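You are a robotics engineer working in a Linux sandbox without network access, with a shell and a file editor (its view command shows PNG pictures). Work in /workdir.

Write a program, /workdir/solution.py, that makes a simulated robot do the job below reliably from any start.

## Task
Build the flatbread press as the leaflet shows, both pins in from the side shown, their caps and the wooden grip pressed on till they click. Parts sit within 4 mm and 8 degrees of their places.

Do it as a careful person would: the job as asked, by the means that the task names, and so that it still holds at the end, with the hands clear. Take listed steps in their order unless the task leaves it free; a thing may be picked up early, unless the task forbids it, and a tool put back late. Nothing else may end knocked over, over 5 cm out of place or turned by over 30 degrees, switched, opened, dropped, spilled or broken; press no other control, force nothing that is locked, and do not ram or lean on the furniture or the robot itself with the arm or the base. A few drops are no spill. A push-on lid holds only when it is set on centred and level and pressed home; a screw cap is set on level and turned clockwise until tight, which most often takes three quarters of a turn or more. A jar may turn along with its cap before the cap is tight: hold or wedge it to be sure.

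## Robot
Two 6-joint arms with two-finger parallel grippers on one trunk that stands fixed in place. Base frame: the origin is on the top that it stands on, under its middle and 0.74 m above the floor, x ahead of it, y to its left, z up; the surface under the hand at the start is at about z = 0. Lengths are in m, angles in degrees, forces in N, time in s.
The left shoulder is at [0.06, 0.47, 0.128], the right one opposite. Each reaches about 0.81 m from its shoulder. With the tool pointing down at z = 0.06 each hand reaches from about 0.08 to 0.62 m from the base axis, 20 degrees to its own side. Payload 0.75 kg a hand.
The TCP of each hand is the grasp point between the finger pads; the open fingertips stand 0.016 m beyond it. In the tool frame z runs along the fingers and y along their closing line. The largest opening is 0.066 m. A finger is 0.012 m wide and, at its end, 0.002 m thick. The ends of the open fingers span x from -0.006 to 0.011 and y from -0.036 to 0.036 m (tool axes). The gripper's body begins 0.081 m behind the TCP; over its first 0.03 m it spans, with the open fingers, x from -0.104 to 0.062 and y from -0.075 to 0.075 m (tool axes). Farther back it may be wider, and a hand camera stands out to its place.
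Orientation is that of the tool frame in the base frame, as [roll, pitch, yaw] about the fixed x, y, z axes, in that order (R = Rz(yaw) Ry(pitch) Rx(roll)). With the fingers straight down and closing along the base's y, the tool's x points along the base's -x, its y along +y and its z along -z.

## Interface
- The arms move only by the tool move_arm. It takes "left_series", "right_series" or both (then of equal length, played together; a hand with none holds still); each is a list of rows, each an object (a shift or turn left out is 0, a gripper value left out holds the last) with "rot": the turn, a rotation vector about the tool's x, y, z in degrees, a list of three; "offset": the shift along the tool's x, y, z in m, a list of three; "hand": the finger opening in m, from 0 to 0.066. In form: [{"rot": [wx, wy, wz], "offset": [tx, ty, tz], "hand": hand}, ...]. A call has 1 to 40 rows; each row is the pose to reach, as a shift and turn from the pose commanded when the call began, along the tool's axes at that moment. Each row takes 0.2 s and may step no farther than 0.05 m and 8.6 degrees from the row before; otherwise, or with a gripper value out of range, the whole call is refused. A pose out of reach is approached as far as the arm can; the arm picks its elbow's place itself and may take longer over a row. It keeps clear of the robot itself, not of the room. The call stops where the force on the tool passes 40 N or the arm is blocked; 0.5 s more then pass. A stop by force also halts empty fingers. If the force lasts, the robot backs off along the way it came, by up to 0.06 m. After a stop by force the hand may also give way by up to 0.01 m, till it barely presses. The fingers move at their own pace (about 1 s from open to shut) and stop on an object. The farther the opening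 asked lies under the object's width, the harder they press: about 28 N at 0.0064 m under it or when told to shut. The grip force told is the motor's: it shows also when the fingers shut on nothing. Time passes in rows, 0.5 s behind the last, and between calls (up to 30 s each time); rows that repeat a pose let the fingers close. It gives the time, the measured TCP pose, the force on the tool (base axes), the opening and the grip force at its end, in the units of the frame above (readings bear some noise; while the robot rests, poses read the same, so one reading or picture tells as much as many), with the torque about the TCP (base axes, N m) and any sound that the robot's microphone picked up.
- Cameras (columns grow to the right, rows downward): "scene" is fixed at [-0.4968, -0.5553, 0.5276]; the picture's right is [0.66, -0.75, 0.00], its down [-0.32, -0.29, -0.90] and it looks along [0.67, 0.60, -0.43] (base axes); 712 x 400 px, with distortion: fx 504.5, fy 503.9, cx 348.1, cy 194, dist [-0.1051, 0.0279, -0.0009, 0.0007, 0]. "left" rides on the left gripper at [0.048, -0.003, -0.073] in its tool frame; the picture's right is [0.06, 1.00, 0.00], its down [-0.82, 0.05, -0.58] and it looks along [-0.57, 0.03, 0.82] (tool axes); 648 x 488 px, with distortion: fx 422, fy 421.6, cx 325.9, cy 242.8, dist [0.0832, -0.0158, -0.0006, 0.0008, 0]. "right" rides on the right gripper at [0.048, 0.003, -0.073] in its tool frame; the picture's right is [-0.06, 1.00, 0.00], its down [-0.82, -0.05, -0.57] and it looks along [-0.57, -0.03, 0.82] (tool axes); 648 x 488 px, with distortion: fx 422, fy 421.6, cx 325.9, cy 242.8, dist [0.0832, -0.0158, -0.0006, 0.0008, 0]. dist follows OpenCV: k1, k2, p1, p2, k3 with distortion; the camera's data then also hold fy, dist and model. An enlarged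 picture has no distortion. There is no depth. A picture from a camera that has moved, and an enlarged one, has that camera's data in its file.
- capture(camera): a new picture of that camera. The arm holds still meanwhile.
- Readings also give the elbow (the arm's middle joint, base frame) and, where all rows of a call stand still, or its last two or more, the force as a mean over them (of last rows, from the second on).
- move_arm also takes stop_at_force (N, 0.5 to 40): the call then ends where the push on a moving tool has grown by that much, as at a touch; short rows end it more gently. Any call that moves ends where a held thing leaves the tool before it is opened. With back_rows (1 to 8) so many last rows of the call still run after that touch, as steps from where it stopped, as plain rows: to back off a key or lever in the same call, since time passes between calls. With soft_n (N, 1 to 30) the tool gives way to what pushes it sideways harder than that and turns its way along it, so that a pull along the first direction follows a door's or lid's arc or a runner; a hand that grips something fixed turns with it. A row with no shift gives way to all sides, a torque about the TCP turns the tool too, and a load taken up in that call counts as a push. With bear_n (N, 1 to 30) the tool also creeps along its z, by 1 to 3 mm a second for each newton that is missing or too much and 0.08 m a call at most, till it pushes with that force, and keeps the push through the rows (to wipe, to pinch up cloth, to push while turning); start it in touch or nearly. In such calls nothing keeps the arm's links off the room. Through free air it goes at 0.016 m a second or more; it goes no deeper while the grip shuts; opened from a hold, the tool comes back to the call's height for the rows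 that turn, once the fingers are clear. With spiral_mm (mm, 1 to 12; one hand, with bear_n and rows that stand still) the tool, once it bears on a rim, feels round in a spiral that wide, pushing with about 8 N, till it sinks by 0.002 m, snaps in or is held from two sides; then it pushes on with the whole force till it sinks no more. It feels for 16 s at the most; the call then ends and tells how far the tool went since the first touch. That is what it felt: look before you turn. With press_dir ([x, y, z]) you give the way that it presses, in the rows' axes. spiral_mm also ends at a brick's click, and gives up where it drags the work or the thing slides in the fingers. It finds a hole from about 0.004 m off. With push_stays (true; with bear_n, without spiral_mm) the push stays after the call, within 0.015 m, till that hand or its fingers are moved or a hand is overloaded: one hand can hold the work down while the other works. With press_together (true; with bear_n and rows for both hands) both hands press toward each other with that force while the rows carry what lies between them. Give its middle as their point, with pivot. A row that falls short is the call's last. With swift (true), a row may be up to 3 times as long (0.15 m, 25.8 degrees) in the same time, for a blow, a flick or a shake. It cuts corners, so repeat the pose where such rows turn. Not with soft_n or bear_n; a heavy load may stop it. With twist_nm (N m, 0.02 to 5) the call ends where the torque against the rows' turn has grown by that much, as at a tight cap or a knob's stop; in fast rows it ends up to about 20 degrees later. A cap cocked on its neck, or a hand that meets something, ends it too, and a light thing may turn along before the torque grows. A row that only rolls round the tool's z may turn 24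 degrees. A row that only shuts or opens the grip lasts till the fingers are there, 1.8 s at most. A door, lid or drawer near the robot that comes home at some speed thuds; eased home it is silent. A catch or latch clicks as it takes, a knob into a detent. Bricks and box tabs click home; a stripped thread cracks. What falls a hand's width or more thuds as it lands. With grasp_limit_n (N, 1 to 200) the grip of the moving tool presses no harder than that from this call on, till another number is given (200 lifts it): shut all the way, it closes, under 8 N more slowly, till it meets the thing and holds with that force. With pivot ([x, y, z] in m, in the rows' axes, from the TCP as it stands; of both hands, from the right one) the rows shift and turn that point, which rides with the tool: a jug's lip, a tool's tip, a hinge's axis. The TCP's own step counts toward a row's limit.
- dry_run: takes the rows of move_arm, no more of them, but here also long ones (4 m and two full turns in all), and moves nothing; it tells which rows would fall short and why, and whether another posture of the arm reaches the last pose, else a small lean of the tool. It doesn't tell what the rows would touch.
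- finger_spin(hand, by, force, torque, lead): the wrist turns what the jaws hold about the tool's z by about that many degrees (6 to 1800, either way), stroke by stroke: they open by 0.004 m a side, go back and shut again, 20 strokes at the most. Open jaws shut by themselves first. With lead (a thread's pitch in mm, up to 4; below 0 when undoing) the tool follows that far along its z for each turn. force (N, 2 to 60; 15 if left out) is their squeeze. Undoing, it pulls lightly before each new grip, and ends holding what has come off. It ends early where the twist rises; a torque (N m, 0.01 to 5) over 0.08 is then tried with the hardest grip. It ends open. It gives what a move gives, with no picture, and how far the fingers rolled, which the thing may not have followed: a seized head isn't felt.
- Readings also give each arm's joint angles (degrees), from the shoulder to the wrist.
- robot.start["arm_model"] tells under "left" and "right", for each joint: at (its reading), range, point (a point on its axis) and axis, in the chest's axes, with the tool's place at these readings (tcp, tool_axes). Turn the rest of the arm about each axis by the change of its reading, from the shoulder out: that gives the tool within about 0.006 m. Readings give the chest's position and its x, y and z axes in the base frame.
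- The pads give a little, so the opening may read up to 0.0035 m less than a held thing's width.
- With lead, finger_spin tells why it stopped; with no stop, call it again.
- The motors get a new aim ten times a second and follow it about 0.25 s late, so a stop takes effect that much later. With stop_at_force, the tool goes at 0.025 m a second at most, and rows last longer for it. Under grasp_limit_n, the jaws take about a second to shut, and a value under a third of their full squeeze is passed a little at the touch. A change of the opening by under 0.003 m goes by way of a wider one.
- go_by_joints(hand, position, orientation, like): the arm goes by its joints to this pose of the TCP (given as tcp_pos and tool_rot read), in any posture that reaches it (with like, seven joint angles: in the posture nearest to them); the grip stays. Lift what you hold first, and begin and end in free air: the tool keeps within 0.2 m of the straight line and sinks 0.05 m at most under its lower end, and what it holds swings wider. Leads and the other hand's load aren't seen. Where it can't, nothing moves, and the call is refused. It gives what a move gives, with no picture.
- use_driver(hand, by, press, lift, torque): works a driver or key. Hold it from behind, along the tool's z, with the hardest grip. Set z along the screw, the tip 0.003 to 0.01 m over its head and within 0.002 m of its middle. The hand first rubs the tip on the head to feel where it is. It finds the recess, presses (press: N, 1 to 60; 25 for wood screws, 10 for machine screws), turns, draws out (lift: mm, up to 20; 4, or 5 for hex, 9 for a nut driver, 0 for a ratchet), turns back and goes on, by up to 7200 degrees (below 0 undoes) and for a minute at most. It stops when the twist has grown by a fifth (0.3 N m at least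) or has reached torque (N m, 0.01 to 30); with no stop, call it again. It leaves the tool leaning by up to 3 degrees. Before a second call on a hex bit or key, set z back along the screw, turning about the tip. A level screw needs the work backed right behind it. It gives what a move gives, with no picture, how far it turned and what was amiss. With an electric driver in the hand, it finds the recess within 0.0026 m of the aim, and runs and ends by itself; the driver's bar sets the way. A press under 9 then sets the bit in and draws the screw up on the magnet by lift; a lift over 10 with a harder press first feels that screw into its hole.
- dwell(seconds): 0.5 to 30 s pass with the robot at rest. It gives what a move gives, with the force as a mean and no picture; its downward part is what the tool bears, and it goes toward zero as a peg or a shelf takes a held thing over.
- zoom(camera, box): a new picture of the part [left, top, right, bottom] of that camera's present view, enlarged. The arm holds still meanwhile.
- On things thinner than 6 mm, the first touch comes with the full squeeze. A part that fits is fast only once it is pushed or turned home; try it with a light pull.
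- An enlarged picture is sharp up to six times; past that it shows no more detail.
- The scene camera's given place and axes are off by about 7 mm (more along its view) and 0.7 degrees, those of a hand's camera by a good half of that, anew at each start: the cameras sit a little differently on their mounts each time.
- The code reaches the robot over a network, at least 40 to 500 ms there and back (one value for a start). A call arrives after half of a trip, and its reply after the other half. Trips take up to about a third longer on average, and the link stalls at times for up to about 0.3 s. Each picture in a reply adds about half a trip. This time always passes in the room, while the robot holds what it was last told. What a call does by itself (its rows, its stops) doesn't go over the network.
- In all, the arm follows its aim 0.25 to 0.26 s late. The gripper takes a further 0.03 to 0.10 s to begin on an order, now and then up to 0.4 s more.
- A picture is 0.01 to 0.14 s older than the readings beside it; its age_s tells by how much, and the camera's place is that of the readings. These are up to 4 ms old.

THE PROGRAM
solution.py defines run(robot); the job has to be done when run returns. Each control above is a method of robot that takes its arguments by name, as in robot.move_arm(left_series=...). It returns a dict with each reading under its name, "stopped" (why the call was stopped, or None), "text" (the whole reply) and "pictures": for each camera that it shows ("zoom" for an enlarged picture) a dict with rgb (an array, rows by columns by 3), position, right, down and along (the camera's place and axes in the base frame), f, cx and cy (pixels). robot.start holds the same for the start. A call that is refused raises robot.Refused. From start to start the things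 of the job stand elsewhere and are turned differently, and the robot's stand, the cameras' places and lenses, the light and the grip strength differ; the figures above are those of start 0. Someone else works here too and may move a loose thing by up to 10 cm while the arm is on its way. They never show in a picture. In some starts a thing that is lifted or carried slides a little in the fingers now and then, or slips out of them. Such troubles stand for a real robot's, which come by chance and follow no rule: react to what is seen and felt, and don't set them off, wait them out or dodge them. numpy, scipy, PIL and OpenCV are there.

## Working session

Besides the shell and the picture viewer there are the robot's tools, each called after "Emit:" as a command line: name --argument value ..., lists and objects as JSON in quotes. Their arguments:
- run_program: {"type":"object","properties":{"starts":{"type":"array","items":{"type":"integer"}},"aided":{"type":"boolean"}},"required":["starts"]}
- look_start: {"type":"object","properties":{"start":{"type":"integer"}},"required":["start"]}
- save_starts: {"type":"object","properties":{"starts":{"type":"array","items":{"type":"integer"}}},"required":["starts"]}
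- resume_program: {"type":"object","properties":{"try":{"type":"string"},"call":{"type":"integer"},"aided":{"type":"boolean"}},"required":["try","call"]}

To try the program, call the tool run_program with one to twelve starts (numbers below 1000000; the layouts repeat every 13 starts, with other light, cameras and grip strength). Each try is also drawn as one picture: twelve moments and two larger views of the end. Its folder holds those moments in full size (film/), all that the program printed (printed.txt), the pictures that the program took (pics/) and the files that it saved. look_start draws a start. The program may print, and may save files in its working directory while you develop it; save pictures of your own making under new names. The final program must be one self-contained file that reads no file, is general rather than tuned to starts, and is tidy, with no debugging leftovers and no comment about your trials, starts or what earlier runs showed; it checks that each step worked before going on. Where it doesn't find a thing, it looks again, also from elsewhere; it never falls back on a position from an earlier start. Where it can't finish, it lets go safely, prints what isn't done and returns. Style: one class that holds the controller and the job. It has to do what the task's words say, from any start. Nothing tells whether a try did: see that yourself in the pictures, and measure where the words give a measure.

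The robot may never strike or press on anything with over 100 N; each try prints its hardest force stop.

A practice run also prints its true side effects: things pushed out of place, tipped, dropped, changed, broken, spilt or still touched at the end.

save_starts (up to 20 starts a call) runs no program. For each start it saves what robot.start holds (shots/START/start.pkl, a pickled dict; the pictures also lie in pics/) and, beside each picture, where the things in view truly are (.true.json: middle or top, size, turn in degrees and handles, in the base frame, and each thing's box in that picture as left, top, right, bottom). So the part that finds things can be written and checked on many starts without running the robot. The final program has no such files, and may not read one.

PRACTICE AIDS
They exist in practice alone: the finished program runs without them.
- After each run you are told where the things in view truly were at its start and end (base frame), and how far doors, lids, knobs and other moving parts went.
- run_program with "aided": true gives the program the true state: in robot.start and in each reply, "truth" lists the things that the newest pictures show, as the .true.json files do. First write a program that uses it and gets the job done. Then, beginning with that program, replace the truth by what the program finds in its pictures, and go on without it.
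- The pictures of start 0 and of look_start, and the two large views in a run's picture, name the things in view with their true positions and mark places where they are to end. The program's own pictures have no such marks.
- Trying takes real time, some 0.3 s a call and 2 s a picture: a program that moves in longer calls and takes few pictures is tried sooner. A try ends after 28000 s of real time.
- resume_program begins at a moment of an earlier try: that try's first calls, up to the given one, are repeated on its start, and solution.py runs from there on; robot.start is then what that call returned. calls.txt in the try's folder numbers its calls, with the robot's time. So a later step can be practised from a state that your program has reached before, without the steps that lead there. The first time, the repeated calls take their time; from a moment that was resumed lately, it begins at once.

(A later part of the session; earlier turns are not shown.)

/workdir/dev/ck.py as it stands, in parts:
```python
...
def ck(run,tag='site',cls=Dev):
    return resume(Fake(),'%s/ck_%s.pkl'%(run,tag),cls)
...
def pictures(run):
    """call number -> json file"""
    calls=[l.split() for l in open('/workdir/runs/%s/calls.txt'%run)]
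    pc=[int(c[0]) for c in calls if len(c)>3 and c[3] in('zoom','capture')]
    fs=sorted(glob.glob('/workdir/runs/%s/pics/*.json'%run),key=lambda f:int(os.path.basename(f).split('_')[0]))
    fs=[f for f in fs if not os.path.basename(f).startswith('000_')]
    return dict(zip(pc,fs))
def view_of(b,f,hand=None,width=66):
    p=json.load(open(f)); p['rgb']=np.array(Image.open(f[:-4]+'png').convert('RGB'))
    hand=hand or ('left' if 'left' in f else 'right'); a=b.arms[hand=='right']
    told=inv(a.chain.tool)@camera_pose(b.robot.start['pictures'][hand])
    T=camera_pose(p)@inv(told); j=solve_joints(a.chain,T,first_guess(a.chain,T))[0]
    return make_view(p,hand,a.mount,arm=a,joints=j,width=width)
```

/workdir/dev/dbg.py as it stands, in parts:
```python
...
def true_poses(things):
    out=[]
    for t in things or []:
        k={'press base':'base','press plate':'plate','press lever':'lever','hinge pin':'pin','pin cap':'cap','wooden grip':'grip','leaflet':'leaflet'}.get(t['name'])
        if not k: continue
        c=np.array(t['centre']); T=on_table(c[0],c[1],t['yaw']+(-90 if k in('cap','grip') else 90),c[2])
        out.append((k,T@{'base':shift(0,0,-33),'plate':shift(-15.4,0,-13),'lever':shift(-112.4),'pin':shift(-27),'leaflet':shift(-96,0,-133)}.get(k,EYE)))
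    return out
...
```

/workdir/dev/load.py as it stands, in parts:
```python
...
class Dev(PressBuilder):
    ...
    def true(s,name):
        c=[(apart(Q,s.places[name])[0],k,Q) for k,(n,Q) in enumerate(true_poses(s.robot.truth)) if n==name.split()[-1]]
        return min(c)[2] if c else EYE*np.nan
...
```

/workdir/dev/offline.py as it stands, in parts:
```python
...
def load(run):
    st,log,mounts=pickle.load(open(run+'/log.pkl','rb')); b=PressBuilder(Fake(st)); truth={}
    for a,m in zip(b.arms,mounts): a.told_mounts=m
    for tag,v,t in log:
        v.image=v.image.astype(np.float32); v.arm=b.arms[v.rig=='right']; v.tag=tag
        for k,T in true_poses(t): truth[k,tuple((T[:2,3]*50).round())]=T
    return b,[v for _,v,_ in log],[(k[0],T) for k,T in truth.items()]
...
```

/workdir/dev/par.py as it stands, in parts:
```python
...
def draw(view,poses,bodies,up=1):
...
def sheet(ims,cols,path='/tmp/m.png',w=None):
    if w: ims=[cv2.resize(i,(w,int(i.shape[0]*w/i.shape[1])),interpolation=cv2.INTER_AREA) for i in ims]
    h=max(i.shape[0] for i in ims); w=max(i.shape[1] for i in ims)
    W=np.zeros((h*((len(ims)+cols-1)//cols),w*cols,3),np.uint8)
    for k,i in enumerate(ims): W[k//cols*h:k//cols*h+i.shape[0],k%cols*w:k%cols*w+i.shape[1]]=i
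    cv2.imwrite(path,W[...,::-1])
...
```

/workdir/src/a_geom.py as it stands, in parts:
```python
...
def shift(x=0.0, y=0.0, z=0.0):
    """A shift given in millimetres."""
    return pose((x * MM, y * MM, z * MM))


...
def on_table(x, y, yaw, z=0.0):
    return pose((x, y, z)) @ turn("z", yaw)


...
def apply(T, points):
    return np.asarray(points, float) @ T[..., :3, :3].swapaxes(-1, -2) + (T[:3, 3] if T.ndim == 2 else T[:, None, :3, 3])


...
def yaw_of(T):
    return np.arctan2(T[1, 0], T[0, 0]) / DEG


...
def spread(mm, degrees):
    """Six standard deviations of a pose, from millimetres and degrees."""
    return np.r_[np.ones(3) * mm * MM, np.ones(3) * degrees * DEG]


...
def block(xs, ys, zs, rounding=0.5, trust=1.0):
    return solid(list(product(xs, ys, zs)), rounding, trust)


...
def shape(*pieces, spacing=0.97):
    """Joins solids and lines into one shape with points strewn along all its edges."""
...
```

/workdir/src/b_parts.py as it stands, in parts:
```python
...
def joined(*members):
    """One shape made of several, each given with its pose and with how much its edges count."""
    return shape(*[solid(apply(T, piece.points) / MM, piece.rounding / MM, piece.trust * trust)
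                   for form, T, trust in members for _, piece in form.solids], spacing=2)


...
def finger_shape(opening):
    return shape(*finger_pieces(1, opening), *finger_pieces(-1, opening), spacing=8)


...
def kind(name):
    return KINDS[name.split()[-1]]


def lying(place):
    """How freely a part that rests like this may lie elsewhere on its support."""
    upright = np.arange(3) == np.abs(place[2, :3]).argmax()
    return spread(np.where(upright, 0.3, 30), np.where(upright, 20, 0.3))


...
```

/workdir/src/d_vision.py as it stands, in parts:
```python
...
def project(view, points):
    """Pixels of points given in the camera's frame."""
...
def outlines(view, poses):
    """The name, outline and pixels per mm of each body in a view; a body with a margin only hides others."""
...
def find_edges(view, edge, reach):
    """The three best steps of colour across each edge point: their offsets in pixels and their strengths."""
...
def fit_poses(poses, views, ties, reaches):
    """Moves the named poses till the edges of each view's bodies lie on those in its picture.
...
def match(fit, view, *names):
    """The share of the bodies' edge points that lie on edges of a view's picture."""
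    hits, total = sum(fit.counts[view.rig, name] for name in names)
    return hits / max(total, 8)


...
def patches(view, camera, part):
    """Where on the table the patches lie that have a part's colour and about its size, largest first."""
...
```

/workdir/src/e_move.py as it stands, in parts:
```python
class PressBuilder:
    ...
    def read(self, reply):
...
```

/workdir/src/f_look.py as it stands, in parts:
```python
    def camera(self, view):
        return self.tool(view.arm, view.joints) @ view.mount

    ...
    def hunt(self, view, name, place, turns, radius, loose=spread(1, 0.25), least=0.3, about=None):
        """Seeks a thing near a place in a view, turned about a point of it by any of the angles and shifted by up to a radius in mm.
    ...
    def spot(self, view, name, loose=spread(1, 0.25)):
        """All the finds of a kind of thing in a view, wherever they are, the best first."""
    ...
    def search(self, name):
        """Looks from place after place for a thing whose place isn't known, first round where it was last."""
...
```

```bash
cd /workdir; cat dev/load.py dev/ck.py dev/dbg.py dev/worlds.py dev/par.py; ls runs | tail -8; ls runs/032* | head -30
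```

```text
import glob
exec(compile(''.join(open(f).read() for f in sorted(glob.glob('/workdir/src/*.py'))),'all','exec'))
exec(open('/workdir/dev/dbg.py').read())
cv2.setNumThreads(1)
class Rec:
    """Counts calls and keeps the last truth."""
    def __init__(s,robot,n=0):
        s.r=robot; s.start=robot.start; s.n=n; s.Refused=robot.Refused; s.truth=robot.start.get('truth'); s.last=robot.start; s.t=0; s.all_truth={}
    def __getattr__(s,name):
        def call(**kw):
            r=getattr(s.r,name)(**kw); s.n+=1
            if r.get('pictures'):
                s.truth=r.get('truth')
                for t in s.truth or []:
                    two=t['name'] in('hinge pin','pin cap')
                    s.all_truth[t['name'],tuple(np.round(np.array(t['centre'])*50)) if two else 0]=t
            if 't' in r: s.t=r['t']; s.last=r
            if r.get('stopped'): print('   #%d stopped: %s'%(s.n,r['stopped']))
            for l in r['text'].split('\n'):
                if any(w in l.lower() for w in('sound','heard','click','thud','out of reach')) or name=='dry_run' and 'short' in l: print('   #%d %s %s'%(s.n,name,l[:150]))
            return r
        return call
class Dev(PressBuilder):
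    """Saves overlays and checkpoints."""
    quiet=False
    def snap(s,im,tag):
        os.makedirs('ov',exist_ok=True); cv2.putText(im,'#%d %s'%(s.robot.n,tag),(5,18),0,0.55,(255,255,0),2); cv2.imwrite('ov/%04d_%s.jpg'%(s.robot.n,tag.split()[0]),im[...,::-1],[1,92])
    def dump(s,tag,*args):
        import gzip
        os.makedirs('ov',exist_ok=True); pickle.dump(args,gzip.open('ov/%04d_%s.pkl.gz'%(s.robot.n,tag),'wb',1))
    def shoot(s,arm,*a):
        v=super().shoot(arm,*a); told=s.__dict__.setdefault('told',[])
        for t in (s.robot.truth or []) if not s.floor else []:
            k={'press base':'base','press plate':'plate','press lever':'lever','hinge pin':'pin','pin cap':'cap','wooden grip':'grip'}.get(t['name'])
            if not k: continue
            mid={'base':(0,0,33),'plate':(15.4,0,13),'lever':(112.4,0,0),'pin':(27,0,0)}.get(k,(0,0,0)); c=np.array(t['centre'])
            mine=[T for n,T in s.places.items() if n.split()[-1]==k]+[s.tool(a)@a.hold for a in s.arms if a.load and a.load.split()[-1]==k]
            d=min([norm(apply(T,np.array(mid)*MM)-c) for T in mine]+[1])
            if d>0.012 and not any(k==k2 and norm(c-c2)<0.005 for k2,c2 in told): told.append((k,c)); s.log('TRUTH',k,'off %.0f'%(d/MM),{x:y for x,y in t.items() if x not in('name','box')})
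        return v
    def hunt(s,view,name,*a,**k):
        f=super().hunt(view,name,*a,**k); s.last_find=f.match if f else 0
        if f and s.table is not None and s.floor==0: s.snap(draw(view,{view.rig:EYE,name:f.seen}),'%s %.2f %.2f'%(name.replace(' ','_'),f.match,f.share))
        return f
    def fit_scene(s,poses,views,ties,needed):
        try: fit=super().fit_scene(poses,views,ties,needed)
        except RuntimeError:
            s.dump('scene',poses,views,ties,needed)
            s.snap(np.hstack([cv2.resize(draw(v,poses),(648,488)) for v in views]),'lost'); raise
        s.last_match=' | '.join(' '.join('%.2f(%d)'%(match(fit,v,*g),sum(fit.counts[v.rig,n][1] for n in g)) for g in needed) for v in views)
        s.snap(np.hstack([cv2.resize(draw(v,fit.poses),(648,488)) for v in views]),'watch '+s.last_match)
        return fit
    def log(s,*a): print('#%d'%s.robot.n,*a,flush=True)
    def look(s,arm,helper,span=85):
        e,short=super().look(arm,helper,span); a=Rotation.from_matrix((inv(s.seat(arm.load))@s.tool(arm)@arm.hold)[:3,:3]).as_euler('xyz',degrees=True)
        s.log('   look',e.round(1),a.round(1),s.last_match); return e,short
    def drag(s,strokes):
        s.log('drag',fmt(s.places['base']),[(k[0],k[1]*n,k[2]*n) for k,n in ((k,len(list(g))) for k,g in groupby(strokes))]); r=super().drag(strokes); s.log(' ->',r,fmt(s.places['base'])); return r
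    def take(s,arm,name,chosen):
        r=super().take(arm,name,chosen); s.log('take',arm.hand,name,r,'%.1f'%arm.width,'m=%.2f'%s.last_find,fmt(arm.hold) if r else ''); return r
    def back_out(s,arm): s.log('BACK OUT',arm.load); super().back_out(arm)
    def press(s,arm,*a):
        s.log('press',s.miss(arm.load,s.tool(arm)@arm.hold)[0].round(1)); super().press(arm,*a)
    def mount(s,name):
        s.log('== mount',name,'t=%.0f cpu=%.0f'%(s.robot.t,time.process_time())); s.save(name.replace(' ','_')); super().mount(name); s.state()
    def judge(s,counts):
        s.log('judge',*['%s %.2f(%d) %s'%(n,counts[n][0]/max(1,counts[n][1]),counts[n][1],s.miss(n,s.places[n])[0].round(1)) for n in s.mounted[-2:]],'swing %.1f'%s.swing() if 'lever' in s.mounted else ''); super().judge(counts)
    def put_down(s,arm): n=arm.load; s.log('PUT DOWN',n); super().put_down(arm); s.log(' at',fmt(s.places[n]))
    def push_in(s,pin): s.log('PUSH IN',pin); super().push_in(pin)
    def best_grasp(s,arm,name,*a):
        r=super().best_grasp(arm,name,*a); s.log('grasp',name,fmt(s.places[name]),r and fmt(r[0])); return r
    def let_go(s):
        import traceback; s.log('LET GO',[a.load for a in s.arms]); super().let_go()
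    def review(s): s.log('review'); super().review()
    def search(s,name):
        known=name in s.places
        if not known: s.log('SEARCH',name,s.strayed.get(name))
        super().search(name)
        if not known: s.log(' found',name,fmt(s.places[name]))
    def find_parts(s):
        first=s.floor; super().find_parts()
        if first: s.log(*['%s %s'%(n,fmt(T)) for n,T in s.places.items()]); s.save('survey')
    def gauge_joints(s,sights):
        r=super().gauge_joints(sights); s.log('gauge',len(sights),r.round(1)); return r
    def survey(s):
        s.log('survey t=%.0f cpu=%.0f'%(s.robot.t,time.process_time())); super().survey()
    def sites(s,low):
        r=super().sites(low); s.log('sites',len(r[0]),r[1],'cpu=%.0f'%time.process_time()); return r
    def set_base(s): super().set_base(); s.save('site')
    def inspect(s,arm,name):
        T=s.places[name]; super().inspect(arm,name); d=apart(T,s.places[name])
        if d[0]>4: s.log('inspect',name,'moved %.0f mm %.0f deg'%d)
    def attend(s,*a):
        r=super().attend(*a)
        if r is None: s.log('NO HELPER')
        return r
    def build(s):
        import resource
        super().build(); s.log('end t=%.0f cpu=%.0f rss=%d'%(s.robot.t,time.process_time(),resource.getrusage(0).ru_maxrss/1024))
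    def state(s):
        s.log('state','base',fmt(s.places['base']),*['%s %s'%(n,fmt(inv(s.places['base']@SEATS[n]@shift(*handling(n).nose))@s.places[n]@shift(*handling(n).nose))) for n in s.mounted[-2:]])
    def true(s,name):
        c=[(apart(Q,s.places[name])[0],k,Q) for k,(n,Q) in enumerate(true_poses(s.robot.truth)) if n==name.split()[-1]]
        return min(c)[2] if c else EYE*np.nan
    def truth_of(s,arm,target,nose):
        ts=true_poses(s.robot.truth); B=[T for k,T in ts if k=='base']; want=s.tool(arm)@arm.hold
        P=sorted([T for k,T in ts if k==arm.load.split()[-1]],key=lambda T:apart(T,want)[0])
        return 'true '+fmt(inv(B[0]@target@nose)@P[0]@nose) if B and P else ''
    def report(s,tag):
        out=[]
        for n,T in s.places.items():
            c=[(apart(Q,T),Q) for k,Q in s.truths() if k==n.split()[-1]]
            if c: d,Q=min(c,key=lambda x:x[0][0]); out.append('%s %.0f/%.0f'%(n,*d))
        print('#%d t=%.0f %s:'%(s.robot.n,s.robot.t,tag),', '.join(out))
    def truths(s): return true_poses(s.robot.all_truth.values())
    def save(s,tag):
        d={k:v for k,v in s.__dict__.items() if k not in('robot','views')}
        pickle.dump((s.robot.n,{k:v for k,v in s.robot.start.items()},d),open('ck_%s.pkl'%tag,'wb'))
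def resume(robot,path,cls=Dev):
    n,start,d=pickle.load(open('/workdir/runs/'+path,'rb')); r=Rec(robot,n); r.start=start
    b=cls.__new__(cls); b.__dict__.update(d); b.robot=r; b.views=[]
    for a in b.arms: a.__dict__.setdefault('bias',EYE); a.__dict__.setdefault('drag',None)
    [b.__dict__.setdefault(k,v) for k,v in dict(strayed={},mishaps=0,askew=False).items()]
    return b
def show(b,arm,target,tag='',match=None):
    nose=shift(*handling(arm.load).nose); e=inv(target@nose)@b.held(arm)@nose
    print('  #%d %s'%(b.robot.n,tag),fmt(e),'F',(inv(b.places['base']@target)[:3,:3]@arm.force).round(1),('hold '+fmt(arm.hold)+' base '+fmt(b.places['base'])+' '+' '.join('%.2f'%v for v in match.values() if v)) if match else '')
    return e
exec(open('/workdir/dev/load.py').read())
class Fake:
    def __init__(s,st={}): s.start=st; s.Refused=Exception
def ck(run,tag='site',cls=Dev):
    return resume(Fake(),'%s/ck_%s.pkl'%(run,tag),cls)
def cam_of(run,n):
    f=sorted(glob.glob('/workdir/runs/%s/pics/%03d_*.json'%(run,n)))[0]; return camera_pose(json.load(open(f)))
from PIL import Image
def pictures(run):
    """call number -> json file"""
    calls=[l.split() for l in open('/workdir/runs/%s/calls.txt'%run)]
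    pc=[int(c[0]) for c in calls if len(c)>3 and c[3] in('zoom','capture')]
    fs=sorted(glob.glob('/workdir/runs/%s/pics/*.json'%run),key=lambda f:int(os.path.basename(f).split('_')[0]))
    fs=[f for f in fs if not os.path.basename(f).startswith('000_')]
    return dict(zip(pc,fs))
def view_of(b,f,hand=None,width=66):
    p=json.load(open(f)); p['rgb']=np.array(Image.open(f[:-4]+'png').convert('RGB'))
    hand=hand or ('left' if 'left' in f else 'right'); a=b.arms[hand=='right']
    told=inv(a.chain.tool)@camera_pose(b.robot.start['pictures'][hand])
    T=camera_pose(p)@inv(told); j=solve_joints(a.chain,T,first_guess(a.chain,T))[0]
    return make_view(p,hand,a.mount,arm=a,joints=j,width=width)
import pickle,json,time,sys,os
np.set_printoptions(suppress=True,linewidth=200,precision=3)
def draw(view,poses,up=1):
    im=cv2.resize((255*(np.clip(view.image,0,255)/255)**0.75).astype(np.uint8),None,fx=up,fy=up,interpolation=cv2.INTER_CUBIC)
    cam=inv(poses[view.rig]@view.mount); cols=[(0,255,0),(255,0,255),(0,255,255),(255,255,0),(255,128,0)]; k=0
    for body in view.bodies:
        n,f,m=body
        if m is not None: continue
        e=outline(f,view,cam@poses[n],[(b[1],cam@poses[b[0]],b[2] or 0.0003) for b in view.bodies if b is not body],most=400)
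        for p in e.pixels:
            cv2.circle(im,tuple(int(round(c*16)) for c in (p+0.5)*up-0.5),12,cols[k%5],-1,cv2.LINE_AA,4)
        k+=1
    return im
def sheet(ims,cols,path='/tmp/m.png',w=None):
    if w: ims=[cv2.resize(i,(w,int(i.shape[0]*w/i.shape[1])),interpolation=cv2.INTER_AREA) for i in ims]
    h=max(i.shape[0] for i in ims); w=max(i.shape[1] for i in ims)
    W=np.zeros((h*((len(ims)+cols-1)//cols),w*cols,3),np.uint8)
    for k,i in enumerate(ims): W[k//cols*h:k//cols*h+i.shape[0],k%cols*w:k%cols*w+i.shape[1]]=i
    cv2.imwrite(path,W[...,::-1])
def true_poses(things):
    out=[]
    for t in things or []:
        k={'press base':'base','press plate':'plate','press lever':'lever','hinge pin':'pin','pin cap':'cap','wooden grip':'grip','leaflet':'leaflet'}.get(t['name'])
        if not k: continue
        c=np.array(t['centre']); T=on_table(c[0],c[1],t['yaw']+(-90 if k in('cap','grip') else 90),c[2])
        out.append((k,T@{'base':shift(0,0,-33),'plate':shift(-15.4,0,-13),'lever':shift(-112.4),'pin':shift(-27),'leaflet':shift(-96,0,-133)}.get(k,EYE)))
    return out
def fmt(T):
    e=Rotation.from_matrix(T[:3,:3]).as_euler('xyz',degrees=True); return '[%.1f %.1f %.1f | %.1f %.1f %.1f]'%(*T[:3,3]*1000,*e)
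exec(open('/workdir/dev/offline.py').read())
def make():
    out={}
    for run in RUNS:
        b,views,truth=calibrated(run); s=int(run.split('start')[1])%13
        bare=np.max([bare_table(v,b.camera(v)) for v in views],0).astype(np.float32)
        table=ConvexHull(TABLE_GRID[cv2.morphologyEx(bare,cv2.MORPH_OPEN,np.ones((5,5)))>0.5][:,:2]).equations
        places={'leaflet':leaflet_place(bare)}
        for k,T in true_poses(json.load(open(f'shots/{s}/pics/000_scene.true.json'))['things']):
            places[k if k not in('pin','cap') else ('low ' if 'low '+k not in places else 'high ')+k]=T
        f,g=places['low pin'],places['high pin']; places['rest']=on_table(*(f+g)[:2,3]/2,yaw_of(f+g),0.016)
        out[s]=places,table; print(s,fmt(places['leaflet']),len(places))
    pickle.dump(out,open('dev/worlds.pkl','wb'))
def world(s,cls=PressBuilder):
    b=cls(Fake(pickle.load(open(f'/workdir/shots/{s}/start.pkl','rb')))); b.floor=0
    b.places,b.table=pickle.load(open('/workdir/dev/worlds.pkl','rb'))[s]; return b
def plan_view(b,things,label=''):
    im=np.full((420,560,3),255,np.uint8)
    px=lambda p:(np.c_[280-p[:,1]*480,290-p[:,0]*480]).astype(np.int32)
    g=TABLE_GRID.reshape(-1,3); on=(g[:,:2]@b.table[:,:2].T+b.table[:,2]).max(1)<0
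    cv2.fillConvexPoly(im,cv2.convexHull(px(g[on])),(245,240,220))
    for form,T,col in [(kind(n).form,T,(0,0,0)) for n,T in b.places.items()]+[(b.stand,EYE,(0,0,0))]+things:
        for _,pc in form.solids: cv2.polylines(im,[cv2.convexHull(px(apply(T,pc.points)))],True,col,1)
    cv2.putText(im,label,(5,15),0,0.5,(0,0,0)); return im
if __name__=='__main__' and sys.argv[0].endswith('worlds.py'): make()
import sys,pickle,json
sys.path.insert(0,'/workdir/dev')
exec(open('/workdir/dev/p1_geom.py').read()); exec(open('/workdir/dev/p2_arm.py').read()); exec(open('/workdir/dev/p3_vision.py').read())
def draw(view,poses,bodies,up=1):
    im=cv2.resize((255*(view.rgb/255)**0.75).astype(np.uint8),None,fx=up,fy=up,interpolation=cv2.INTER_CUBIC)
    cam=inv(poses[view.rig]@view.mount)
    for body in bodies:
        n,f,m=body
        if m is not None: continue
        e=outline(f,view,cam@poses[n],[(b[1],cam@poses[b[0]],b[2] or 0.0003) for b in bodies if b is not body],most=500)
        for p,b in zip(e.pixels,e.border):
            cv2.circle(im,tuple(int(round(c*16)) for c in (p+0.5)*up-0.5),12,(0,255,0) if b else (255,0,255),-1,cv2.LINE_AA,4)
    return im
def sheet(ims,cols,path='/tmp/m.png',w=None):
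    if w: ims=[cv2.resize(i,(w,int(i.shape[0]*w/i.shape[1])),interpolation=cv2.INTER_AREA) for i in ims]
    h=max(i.shape[0] for i in ims); w=max(i.shape[1] for i in ims)
    W=np.zeros((h*((len(ims)+cols-1)//cols),w*cols,3),np.uint8)
    for k,i in enumerate(ims): W[k//cols*h:k//cols*h+i.shape[0],k%cols*w:k%cols*w+i.shape[1]]=i
    cv2.imwrite(path,W[...,::-1])
def finger(p,s,w):
    pts=[(x,s*(w/2+y),z) for xs,ys,z in (((p['tx0'],p['tx1']),(p['ty0'],p['ty1']),p['tz']),((p['rx0'],p['rx1']),(p['ry0'],p['ry1']),-45)) for x in xs for y in ys]
    return solid(pts)
FING=dict(tx0=-6,tx1=6,ty0=0,ty1=2,tz=16,rx0=-30,rx1=30,ry0=0,ry1=20)
def fingers(p,w): return shape(finger(p,1,w),finger(p,-1,w))
exec(open('/workdir/dev/p4_parts.py').read())
def calib(v,h,w):
    F=finger_shape(w,0.97); F.trust=F.trust*(F.core[:,2]>-0.03); F.sharp[:]=False
    best=None
    for z in (0,-6,6):
        r=fit_poses({h:np.eye(4),'f':shift(-0.7*z*MM,0,z*MM)},[('f',F,None)],[v],[(h,None,np.eye(4),spread(.01,.01)),('f',None,np.eye(4),spread(4,.25))],[8,5,3,2,1])
        if best is None or r.match['f']>best.match['f']: best=r
    return best.poses['f'],best.match['f']
032_start33
032_start34
032_start35
032_start36
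032_start37
033_start28
034_start28
035_start28
runs/032_start26:
calls.txt
ck_site.pkl
ck_survey.pkl
film
film.png
ov
pics
printed.txt
solution.py

runs/032_start27:
calls.txt
ck_site.pkl
ck_survey.pkl
film
film.png
ov
pics
printed.txt
solution.py

runs/032_start28:
calls.txt
ck_site.pkl
ck_survey.pkl
film
film.png
ov
pics
```

```bash
cd /workdir; cat > /tmp/t_rest.py <<'EOF'
exec(open('/workdir/dev/ck.py').read())
import re
ims=[]
for s in map(int,sys.argv[1:]):
    run='032_start%d'%s
    try: b=ck(run,'survey',PressBuilder)
    except Exception as e: print(s,'no ck',e); continue
    n=b.robot.n; P=pictures(run)
    log=open('runs/%s/printed.txt'%run).read(); n0=int(re.search(r'#(\d+) survey',log).group(1))
    truth=[T for k,T in true_poses(json.load(open(f'shots/{s%13}/pics/000_scene.true.json'))['things']) if k=='pin']
    tr=on_table(*(truth[0]+truth[1])[:2,3]/2,yaw_of(truth[0]+truth[1]),0.016)
    print('start',s,'true',fmt(tr),'pins',*[fmt(b.places[k]) for k in('low pin','high pin') if k in b.places])
    for c,f in P.items():
        if n0<c<=n:
            v=view_of(b,f); t=time.time()
            sp=patches(v,b.camera(v),kind('rest'))
            finds=b.spot(v,'rest')
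            if len(sp): print('  #%d'%c,len(sp),*['%.2f/%.2f %s'%(x.match,x.share,fmt(x.place)) for x in finds],'%.1fs'%(time.time()-t))
            for x in finds[:1]:
                v.bodies=[('rest',FULL_REST,None)]; ims.append(draw(v,{v.rig:EYE,'rest':x.seen}))
sheet(ims[:12],4,'/tmp/m%s.png'%sys.argv[1],480)
EOF
(python3 /tmp/t_rest.py 26 27 28 29 30 31 > /tmp/o1 2>&1 &) ; python3 /tmp/t_rest.py 32 33 34 35 36 37 > /tmp/o2 2>&1; sleep 20; cat /tmp/o1 /tmp/o2
```

```text
start 26 true [90.0 -303.0 16.0 | 0.0 0.0 90.0] pins [58.8 -300.7 15.7 | -0.0 0.1 88.6] [123.0 -301.8 16.1 | -0.0 -0.0 88.7]
  #45 1 0.5s
  #47 1 0.5s
  #49 2 1.4s
  #51 2 1.0s
  #56 1 0.8s
  #72 2 0.63/1.00 [90.6 -301.0 15.6 | -0.1 -0.0 89.4] 1.1s
  #80 2 0.61/0.84 [90.8 -301.0 17.4 | 0.1 -0.2 89.5] 1.0s
start 27 true [260.0 353.0 16.0 | 0.0 0.0 -90.0] pins [218.4 357.5 15.8 | -0.0 -0.1 -88.9] [283.5 358.8 15.5 | -0.0 0.2 -88.5]
  #45 1 0.71/0.80 [249.6 355.8 19.0 | 0.1 0.4 -88.1] 0.7s
  #47 1 0.7s
  #49 1 0.4s
start 28 true [210.0 353.0 16.0 | 0.0 0.0 -90.0] pins [250.2 352.0 15.1 | -0.0 -0.1 -90.7] [187.0 346.3 14.3 | -0.1 0.3 -90.4]
  #83 1 0.7s
  #85 1 0.7s
  #87 2 1.0s
  #89 1 0.4s
29 no ck [Errno 2] No such file or directory: '/workdir/runs/032_start29/ck_survey.pkl'
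start 30 true [90.0 -303.0 16.0 | 0.0 0.0 90.0] pins [65.2 -302.9 15.8 | 0.0 0.0 89.3] [127.5 -304.6 15.0 | -0.1 0.3 90.1]
  #43 1 0.4s
  #45 1 0.5s
  #47 2 1.0s
  #49 2 1.0s
start 31 true [90.0 -303.0 16.0 | 0.0 0.0 90.0] pins [121.8 -303.9 15.5 | -0.0 0.3 89.3] [59.6 -301.9 16.1 | -0.0 0.0 88.5]
  #43 1 0.4s
  #45 1 0.5s
  #47 2 0.60/0.86 [89.1 -301.1 17.8 | -0.1 -0.2 90.0] 1.1s
  #49 1 0.7s
start 32 true [210.0 403.0 16.0 | 0.0 0.0 -90.0] pins [239.3 403.3 15.5 | -0.0 0.1 -90.2] [175.6 404.4 15.1 | 0.0 0.1 -91.0]
  #36 1 0.7s
  #38 2 1.1s
  #40 1 0.4s
  #54 1 0.4s
  #60 1 0.4s
  #62 1 0.7s
  #66 1 0.4s
  #68 1 0.7s
  #70 1 0.6s
  #121 1 0.9s
  #123 2 0.68/1.00 [209.2 405.7 15.9 | -0.1 -0.4 -88.7] 1.7s
  #125 2 1.4s
  #128 1 0.7s
  #130 2 1.0s
  #132 1 0.4s
  #146 1 0.4s
  #152 1 0.4s
  #154 1 0.69/0.86 [208.0 402.4 17.6 | 0.4 0.0 -89.3] 0.7s
  #158 1 0.5s
  #160 2 1.1s
start 33 true [90.0 -303.0 16.0 | 0.0 0.0 90.0] pins [52.0 -305.5 15.8 | -0.0 0.0 89.3] [115.8 -306.9 15.4 | 0.0 -0.1 89.1]
  #43 1 0.4s
  #45 1 0.5s
  #47 1 0.61/1.00 [84.1 -306.1 16.3 | 0.0 -0.1 90.4] 0.7s
  #49 2 1.0s
  #54 2 1.2s
  #70 2 1.1s
  #74 1 0.4s
  #78 2 1.3s
start 34 true [210.0 353.0 16.0 | 0.0 0.0 -90.0] pins [239.9 352.3 15.4 | -0.0 0.2 -90.1] [176.0 351.7 15.3 | 0.0 0.2 -91.3]
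  #39 1 0.7s
  #41 2 1.1s
  #43 2 1.0s
start 35 true [90.0 -303.0 16.0 | 0.0 0.0 90.0] pins [55.0 -304.6 15.8 | -0.0 -0.0 89.0] [117.5 -304.2 16.1 | 0.0 -0.0 89.0]
  #45 1 0.4s
  #47 1 0.5s
  #49 2 1.1s
  #51 1 0.7s
  #56 1 0.8s
  #72 2 0.64/1.00 [85.8 -303.4 16.6 | -0.2 -0.1 89.4] 1.1s
  #76 1 0.4s
  #80 2 1.1s
start 36 true [210.0 303.0 16.0 | 0.0 0.0 -90.0] pins [240.4 304.8 15.4 | -0.0 0.4 -90.3] [175.8 304.6 15.5 | -0.0 0.2 -90.7]
  #40 1 0.7s
  #42 1 0.7s
  #44 2 1.1s
  #46 1 0.7s
  #55 1 0.5s
start 37 true [160.0 353.0 16.0 | 0.0 0.0 -90.0] pins [125.7 351.4 15.5 | -0.0 -0.0 -89.4] [190.0 352.5 15.1 | -0.1 0.1 -90.1]
  #40 1 0.7s
  #42 2 1.1s
```

```bash
cd /workdir; cat > /tmp/t_rest2.py <<'EOF'
exec(open('/workdir/dev/ck.py').read())
ims=[]
for s,c in ((26,72),(27,45),(32,123),(33,47),(35,72),(34,41),(37,42),(36,44),(28,87)):
    run='032_start%d'%s; b=ck(run,'survey',PressBuilder); P=pictures(run); v=view_of(b,P[c])
    g=[b.places[k] for k in('low pin','high pin')]; tr=on_table(*(g[0]+g[1])[:2,3]/2,yaw_of(g[0]+g[1]),0.016)
    f=b.hunt(v,'rest',tr,(-3,0,3),8)
    if not f: print(s,'none'); continue
    print(s,c,'%.2f %.2f'%(f.match,f.share),fmt(f.place),fmt(tr))
    v.bodies=[('rest',FULL_REST,None)]; im=draw(v,{v.rig:EYE,'rest':f.seen},3)
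    u=project(v,apply(inv(v.mount)@f.seen,(0.03,0,0)))*3; x,y=np.clip(u.astype(int)-(300,250),0,(648*3-600,488*3-500)); ims.append(im[y:y+500,x:x+600])
sheet(ims,3,'/tmp/m.png')
EOF
python3 /tmp/t_rest2.py; cat dev/f_rest.py | head -40
```

```text
26 72 0.62 1.00 [90.6 -301.1 15.8 | -0.1 -0.1 89.3] [90.9 -301.3 16.0 | 0.0 0.0 88.6]
27 45 0.71 0.80 [249.6 355.8 19.0 | 0.1 0.4 -88.1] [250.9 358.1 16.0 | 0.0 0.0 -88.7]
32 123 0.70 1.00 [209.3 405.5 16.1 | -0.1 -0.3 -88.6] [207.5 403.9 16.0 | 0.0 0.0 -90.6]
33 47 0.54 1.00 [83.7 -306.0 16.2 | -0.0 -0.1 90.4] [83.9 -306.2 16.0 | 0.0 0.0 89.2]
35 72 0.64 1.00 [85.8 -303.4 16.6 | -0.2 -0.1 89.5] [86.2 -304.4 16.0 | 0.0 0.0 89.0]
34 41 0.54 1.00 [207.7 351.5 16.9 | 0.1 -0.2 -89.8] [208.0 352.0 16.0 | 0.0 0.0 -90.7]
37 42 0.53 0.92 [158.3 352.6 16.4 | 0.3 0.0 -89.0] [157.9 351.9 16.0 | 0.0 0.0 -89.7]
36 44 0.56 0.91 [208.8 299.4 17.2 | 0.3 -0.1 -89.2] [208.1 304.7 16.0 | 0.0 0.0 -90.5]
28 87 0.37 0.67 [214.5 346.2 16.1 | 0.1 0.0 -90.0] [218.6 349.2 16.0 | 0.0 0.0 -90.6]
exec(open('/workdir/dev/dims.py').read())
def rep(items):
  for it in items:
    Tt=it.W@inv(it.T); print(it.g.h,it.g.q,((Tt[:3,3]-it.g.T[:3,3])*1000).round(1),(to_twist(inv(it.g.T)@Tt)[3:]/DEG).round(1))
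def plate(p):
    return shape(lathe([(0,76-p['c']),(p['c'],76),(p['t']-p['c'],76),(p['t'],76-p['c'])],96,'z'),
      block((p['x0'],p['x1']),(-p['w'],p['w']),(p['z0'],p['z1']),p['r']),*[rim(np.array([p['hx'],s*p['w'],p['hz']]),(0,s,0),p['hr']) for s in (1,-1)])
def lever(p):
    return shape(block((p['x0'],p['x1']),(-8,8),(-8,8),p['r']),lathe([(p['x1'],p['pr']-p['c']),(p['x1']+p['c'],p['pr']),(p['x2']-p['c'],p['pr']),(p['x2'],p['pr']-p['c'])],32),*[rim(np.array([0,s*8,0]),(0,s,0),p['hr']) for s in (1,-1)])
def pin(p):
    return shape(lathe([(-p['h'],10-p['c']),(-p['h']+p['c'],10),(p['h']-p['c'],10),(p['h'],10-p['c'])],32),lathe([(p['h'],p['pr']-p['c2']),(p['h']+p['c2'],p['pr']),(p['x2']-p['c2'],p['pr']),(p['x2'],p['pr']-p['c2'])],32))
def octa(p,L):
    R=p['R'];c=p['c'];d=p['d']
    return shape(lathe([(-L,R-c),(-L+c,R),(p['g']-c,R),(p['g'],R-c)],8),lathe([(p['g'],R-d),(p['g']+d,R),(L-d,R),(L,R-d)],8),rim(np.array([L,0,0]),(1,0,0),p['hr'],8))
which=sys.argv[1]
if which=='plate':
    P=dict(c=1,t=6,x0=-52,x1=106,w=8,z0=6,z1=26,r=0.5,hx=96.8,hz=16,hr=4.5); W=on_table(0.26,0.329,-13)@shift(-0.015); make=plate
    its=[G4[7],G4[8],G5[13],G5[14]]; free=[k for k in P if k not in('r',)]; rad=25
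if which=='lever':
    P=dict(x0=-10,x1=210,x2=236,r=0.5,pr=5,c=1,hr=4.5); W=on_table(0.124,-0.165,-10,0.008)@shift(-0.113); make=lever
    its=[G4[2],G5[2],G5[3],G5[10],G4[10]]; free=[k for k in P if k not in('r',)]; rad=21
if which=='pin':
    P=dict(h=8,c=1.4,pr=4,c2=0.8,x2=62); W=on_table(0.122,-0.276,90,0.016)@shift(-0.027); make=pin
    its=[G4[0],G4[1],G5[0],G5[1]]; free=['h','c','pr','c2','x2']; rad=19
if which=='cap':
    P=dict(R=10.5,c=0.7,d=0.7,g=-2,hr=4.8); W=on_table(0.147,0.188,-110,0.0097); make=lambda p:octa(p,9)
    its=[G4[9],G5[11],G5[12]]; free=list(P); rad=15
if which=='grip':
    P=dict(R=13,c=1.2,d=1,g=6,hr=6); W=on_table(0.341,-0.208,173,0.012); make=lambda p:octa(p,34)
    its=[G4[3],G5[4],G5[5]]; free=list(P); rad=19
items=[item(g,make,P,W,rad=rad) for g in its]
p=fit_dims(P,free,items,[3,2,2,1,1,1,.7,.7] if rad>20 else [1.5,1,1,.7,.5,.5]); rep(items)
show(items[:4],p,4,390,f'/tmp/m_{which}.png')
```

View /tmp/m.png

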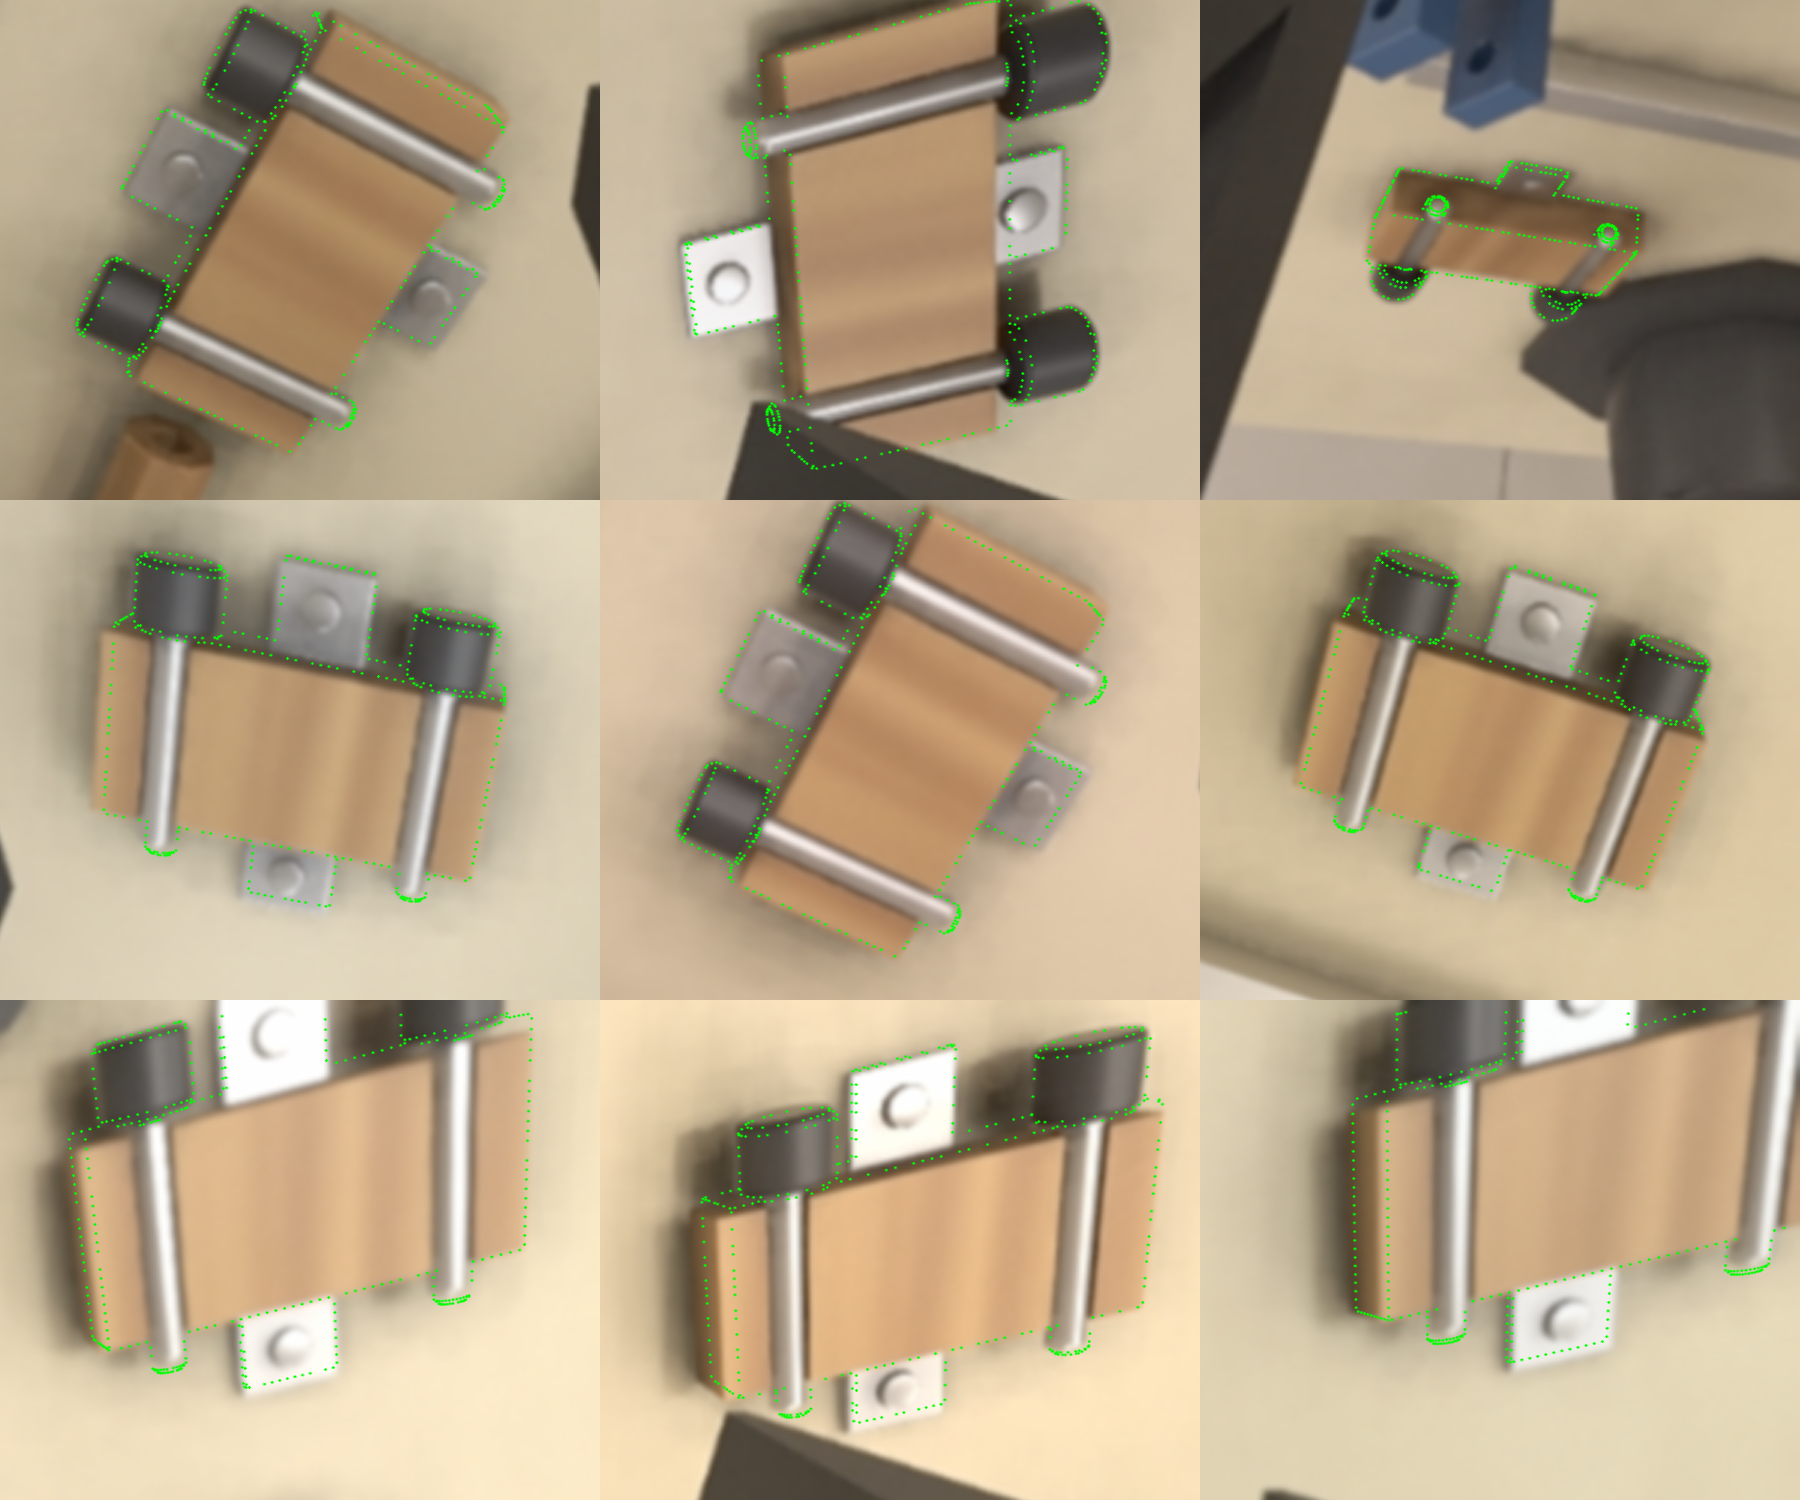

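```bash
cd /workdir; cat > /tmp/t_rest3.py <<'EOF'
exec(open('/workdir/dev/ck.py').read())
items=[]
for s,c in ((26,72),(27,45),(32,123),(33,47),(35,72),(34,41),(37,42),(36,44),(32,154),(31,47),(26,80)):
    run='032_start%d'%s; b=ck(run,'survey',PressBuilder); P=pictures(run); v=view_of(b,P[c])
    g=[b.places[k] for k in('low pin','high pin')]; tr=on_table(*(g[0]+g[1])[:2,3]/2,yaw_of(g[0]+g[1]),0.016)
    f=b.hunt(v,'rest',tr,(-3,0,3),8); items.append([v,b.tool(v.arm,v.joints),f.place])
def form(p):
    r=shape(block((p['x0'],p['x1']),(-p['y'],p['y']),(-16,p['z'])),block((p['s0'],p['s1']),(-p['w'],p['w']),(-16,p['t']),trust=0.5))
    return joined((r,EYE,1),*[(KINDS['pin'].form,shift(y=k*p['g']),1) for k in(1,-1)])
def score(p,update=False):
    F=form(p); tot=[]
    for it in items:
        v,tool,T=it; v.bodies=[('rest',F,None),(v.rig,finger_shape(66),1.5*MM)]
        fit=fit_poses({v.rig:tool,'rest':T},[v],[(v.rig,None,tool,spread(1,.25)),('rest',None,T,lying(T))],(2,1))
        sc=0;n=0
        for name,edge,scale in outlines(v,fit.poses):
            off,w=find_edges(v,edge,4); sc+=(edge.trust*(np.minimum(w*3,1)*np.exp(-(off/1.0)**2/2)).max(1)).sum(); n+=edge.trust.sum()
        tot.append((sc/n,match(fit,v,'rest')))
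        if update: it[2]=tool@inv(fit.poses[v.rig])@fit.poses['rest']
    return np.mean(tot,0)[0],np.round(tot,2)[:,1]
p=dict(x0=10,x1=54,y=47.5,z=0,s0=-12,s1=76,w=11.5,t=-13.5,g=32)
best,m=score(p,True); print(best,m)
for step in (1,1,0.5,0.5,0.25):
    for k in p:
        for d in (step,-step):
            while True:
                q={**p,k:p[k]+d}; sc,m2=score(q)
                if sc>best+0.001: best,p,m=sc,q,m2
                else: break
    best,m=score(p,True); print(step,p,'%.3f'%best,m,flush=True)
EOF
python3 /tmp/t_rest3.py
```

```text
0.6276905446748573 [0.76 0.65 0.74 0.7  0.75 0.76 0.55 0.67 0.79 0.72 0.77]
1 {'x0': 10, 'x1': 55, 'y': 48.5, 'z': 1, 's0': -11, 's1': 76, 'w': 11.5, 't': -13.5, 'g': 32} 0.675 [0.76 0.7  0.83 0.73 0.73 0.81 0.59 0.77 0.76 0.77 0.75]
1 {'x0': 11, 'x1': 55, 'y': 48.5, 'z': 1, 's0': -11, 's1': 76, 'w': 11.5, 't': -12.5, 'g': 32} 0.706 [0.78 0.7  0.83 0.81 0.74 0.82 0.63 0.8  0.75 0.82 0.77]
0.5 {'x0': 11, 'x1': 55.5, 'y': 48.5, 'z': 1.5, 's0': -10.5, 's1': 77.0, 'w': 11.5, 't': -13.0, 'g': 32.5} 0.740 [0.85 0.73 0.82 0.84 0.78 0.85 0.71 0.85 0.76 0.83 0.79]
0.5 {'x0': 11, 'x1': 56.0, 'y': 48.5, 'z': 1.5, 's0': -10.5, 's1': 77.0, 'w': 11.5, 't': -13.0, 'g': 32.5} 0.748 [0.85 0.76 0.85 0.83 0.81 0.88 0.74 0.85 0.76 0.86 0.81]
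0.25 {'x0': 11.25, 'x1': 56.0, 'y': 48.5, 'z': 1.75, 's0': -10.5, 's1': 77.0, 'w': 11.5, 't': -13.0, 'g': 32.5} 0.754 [0.82 0.78 0.84 0.84 0.8  0.88 0.74 0.86 0.76 0.88 0.8 ]
```

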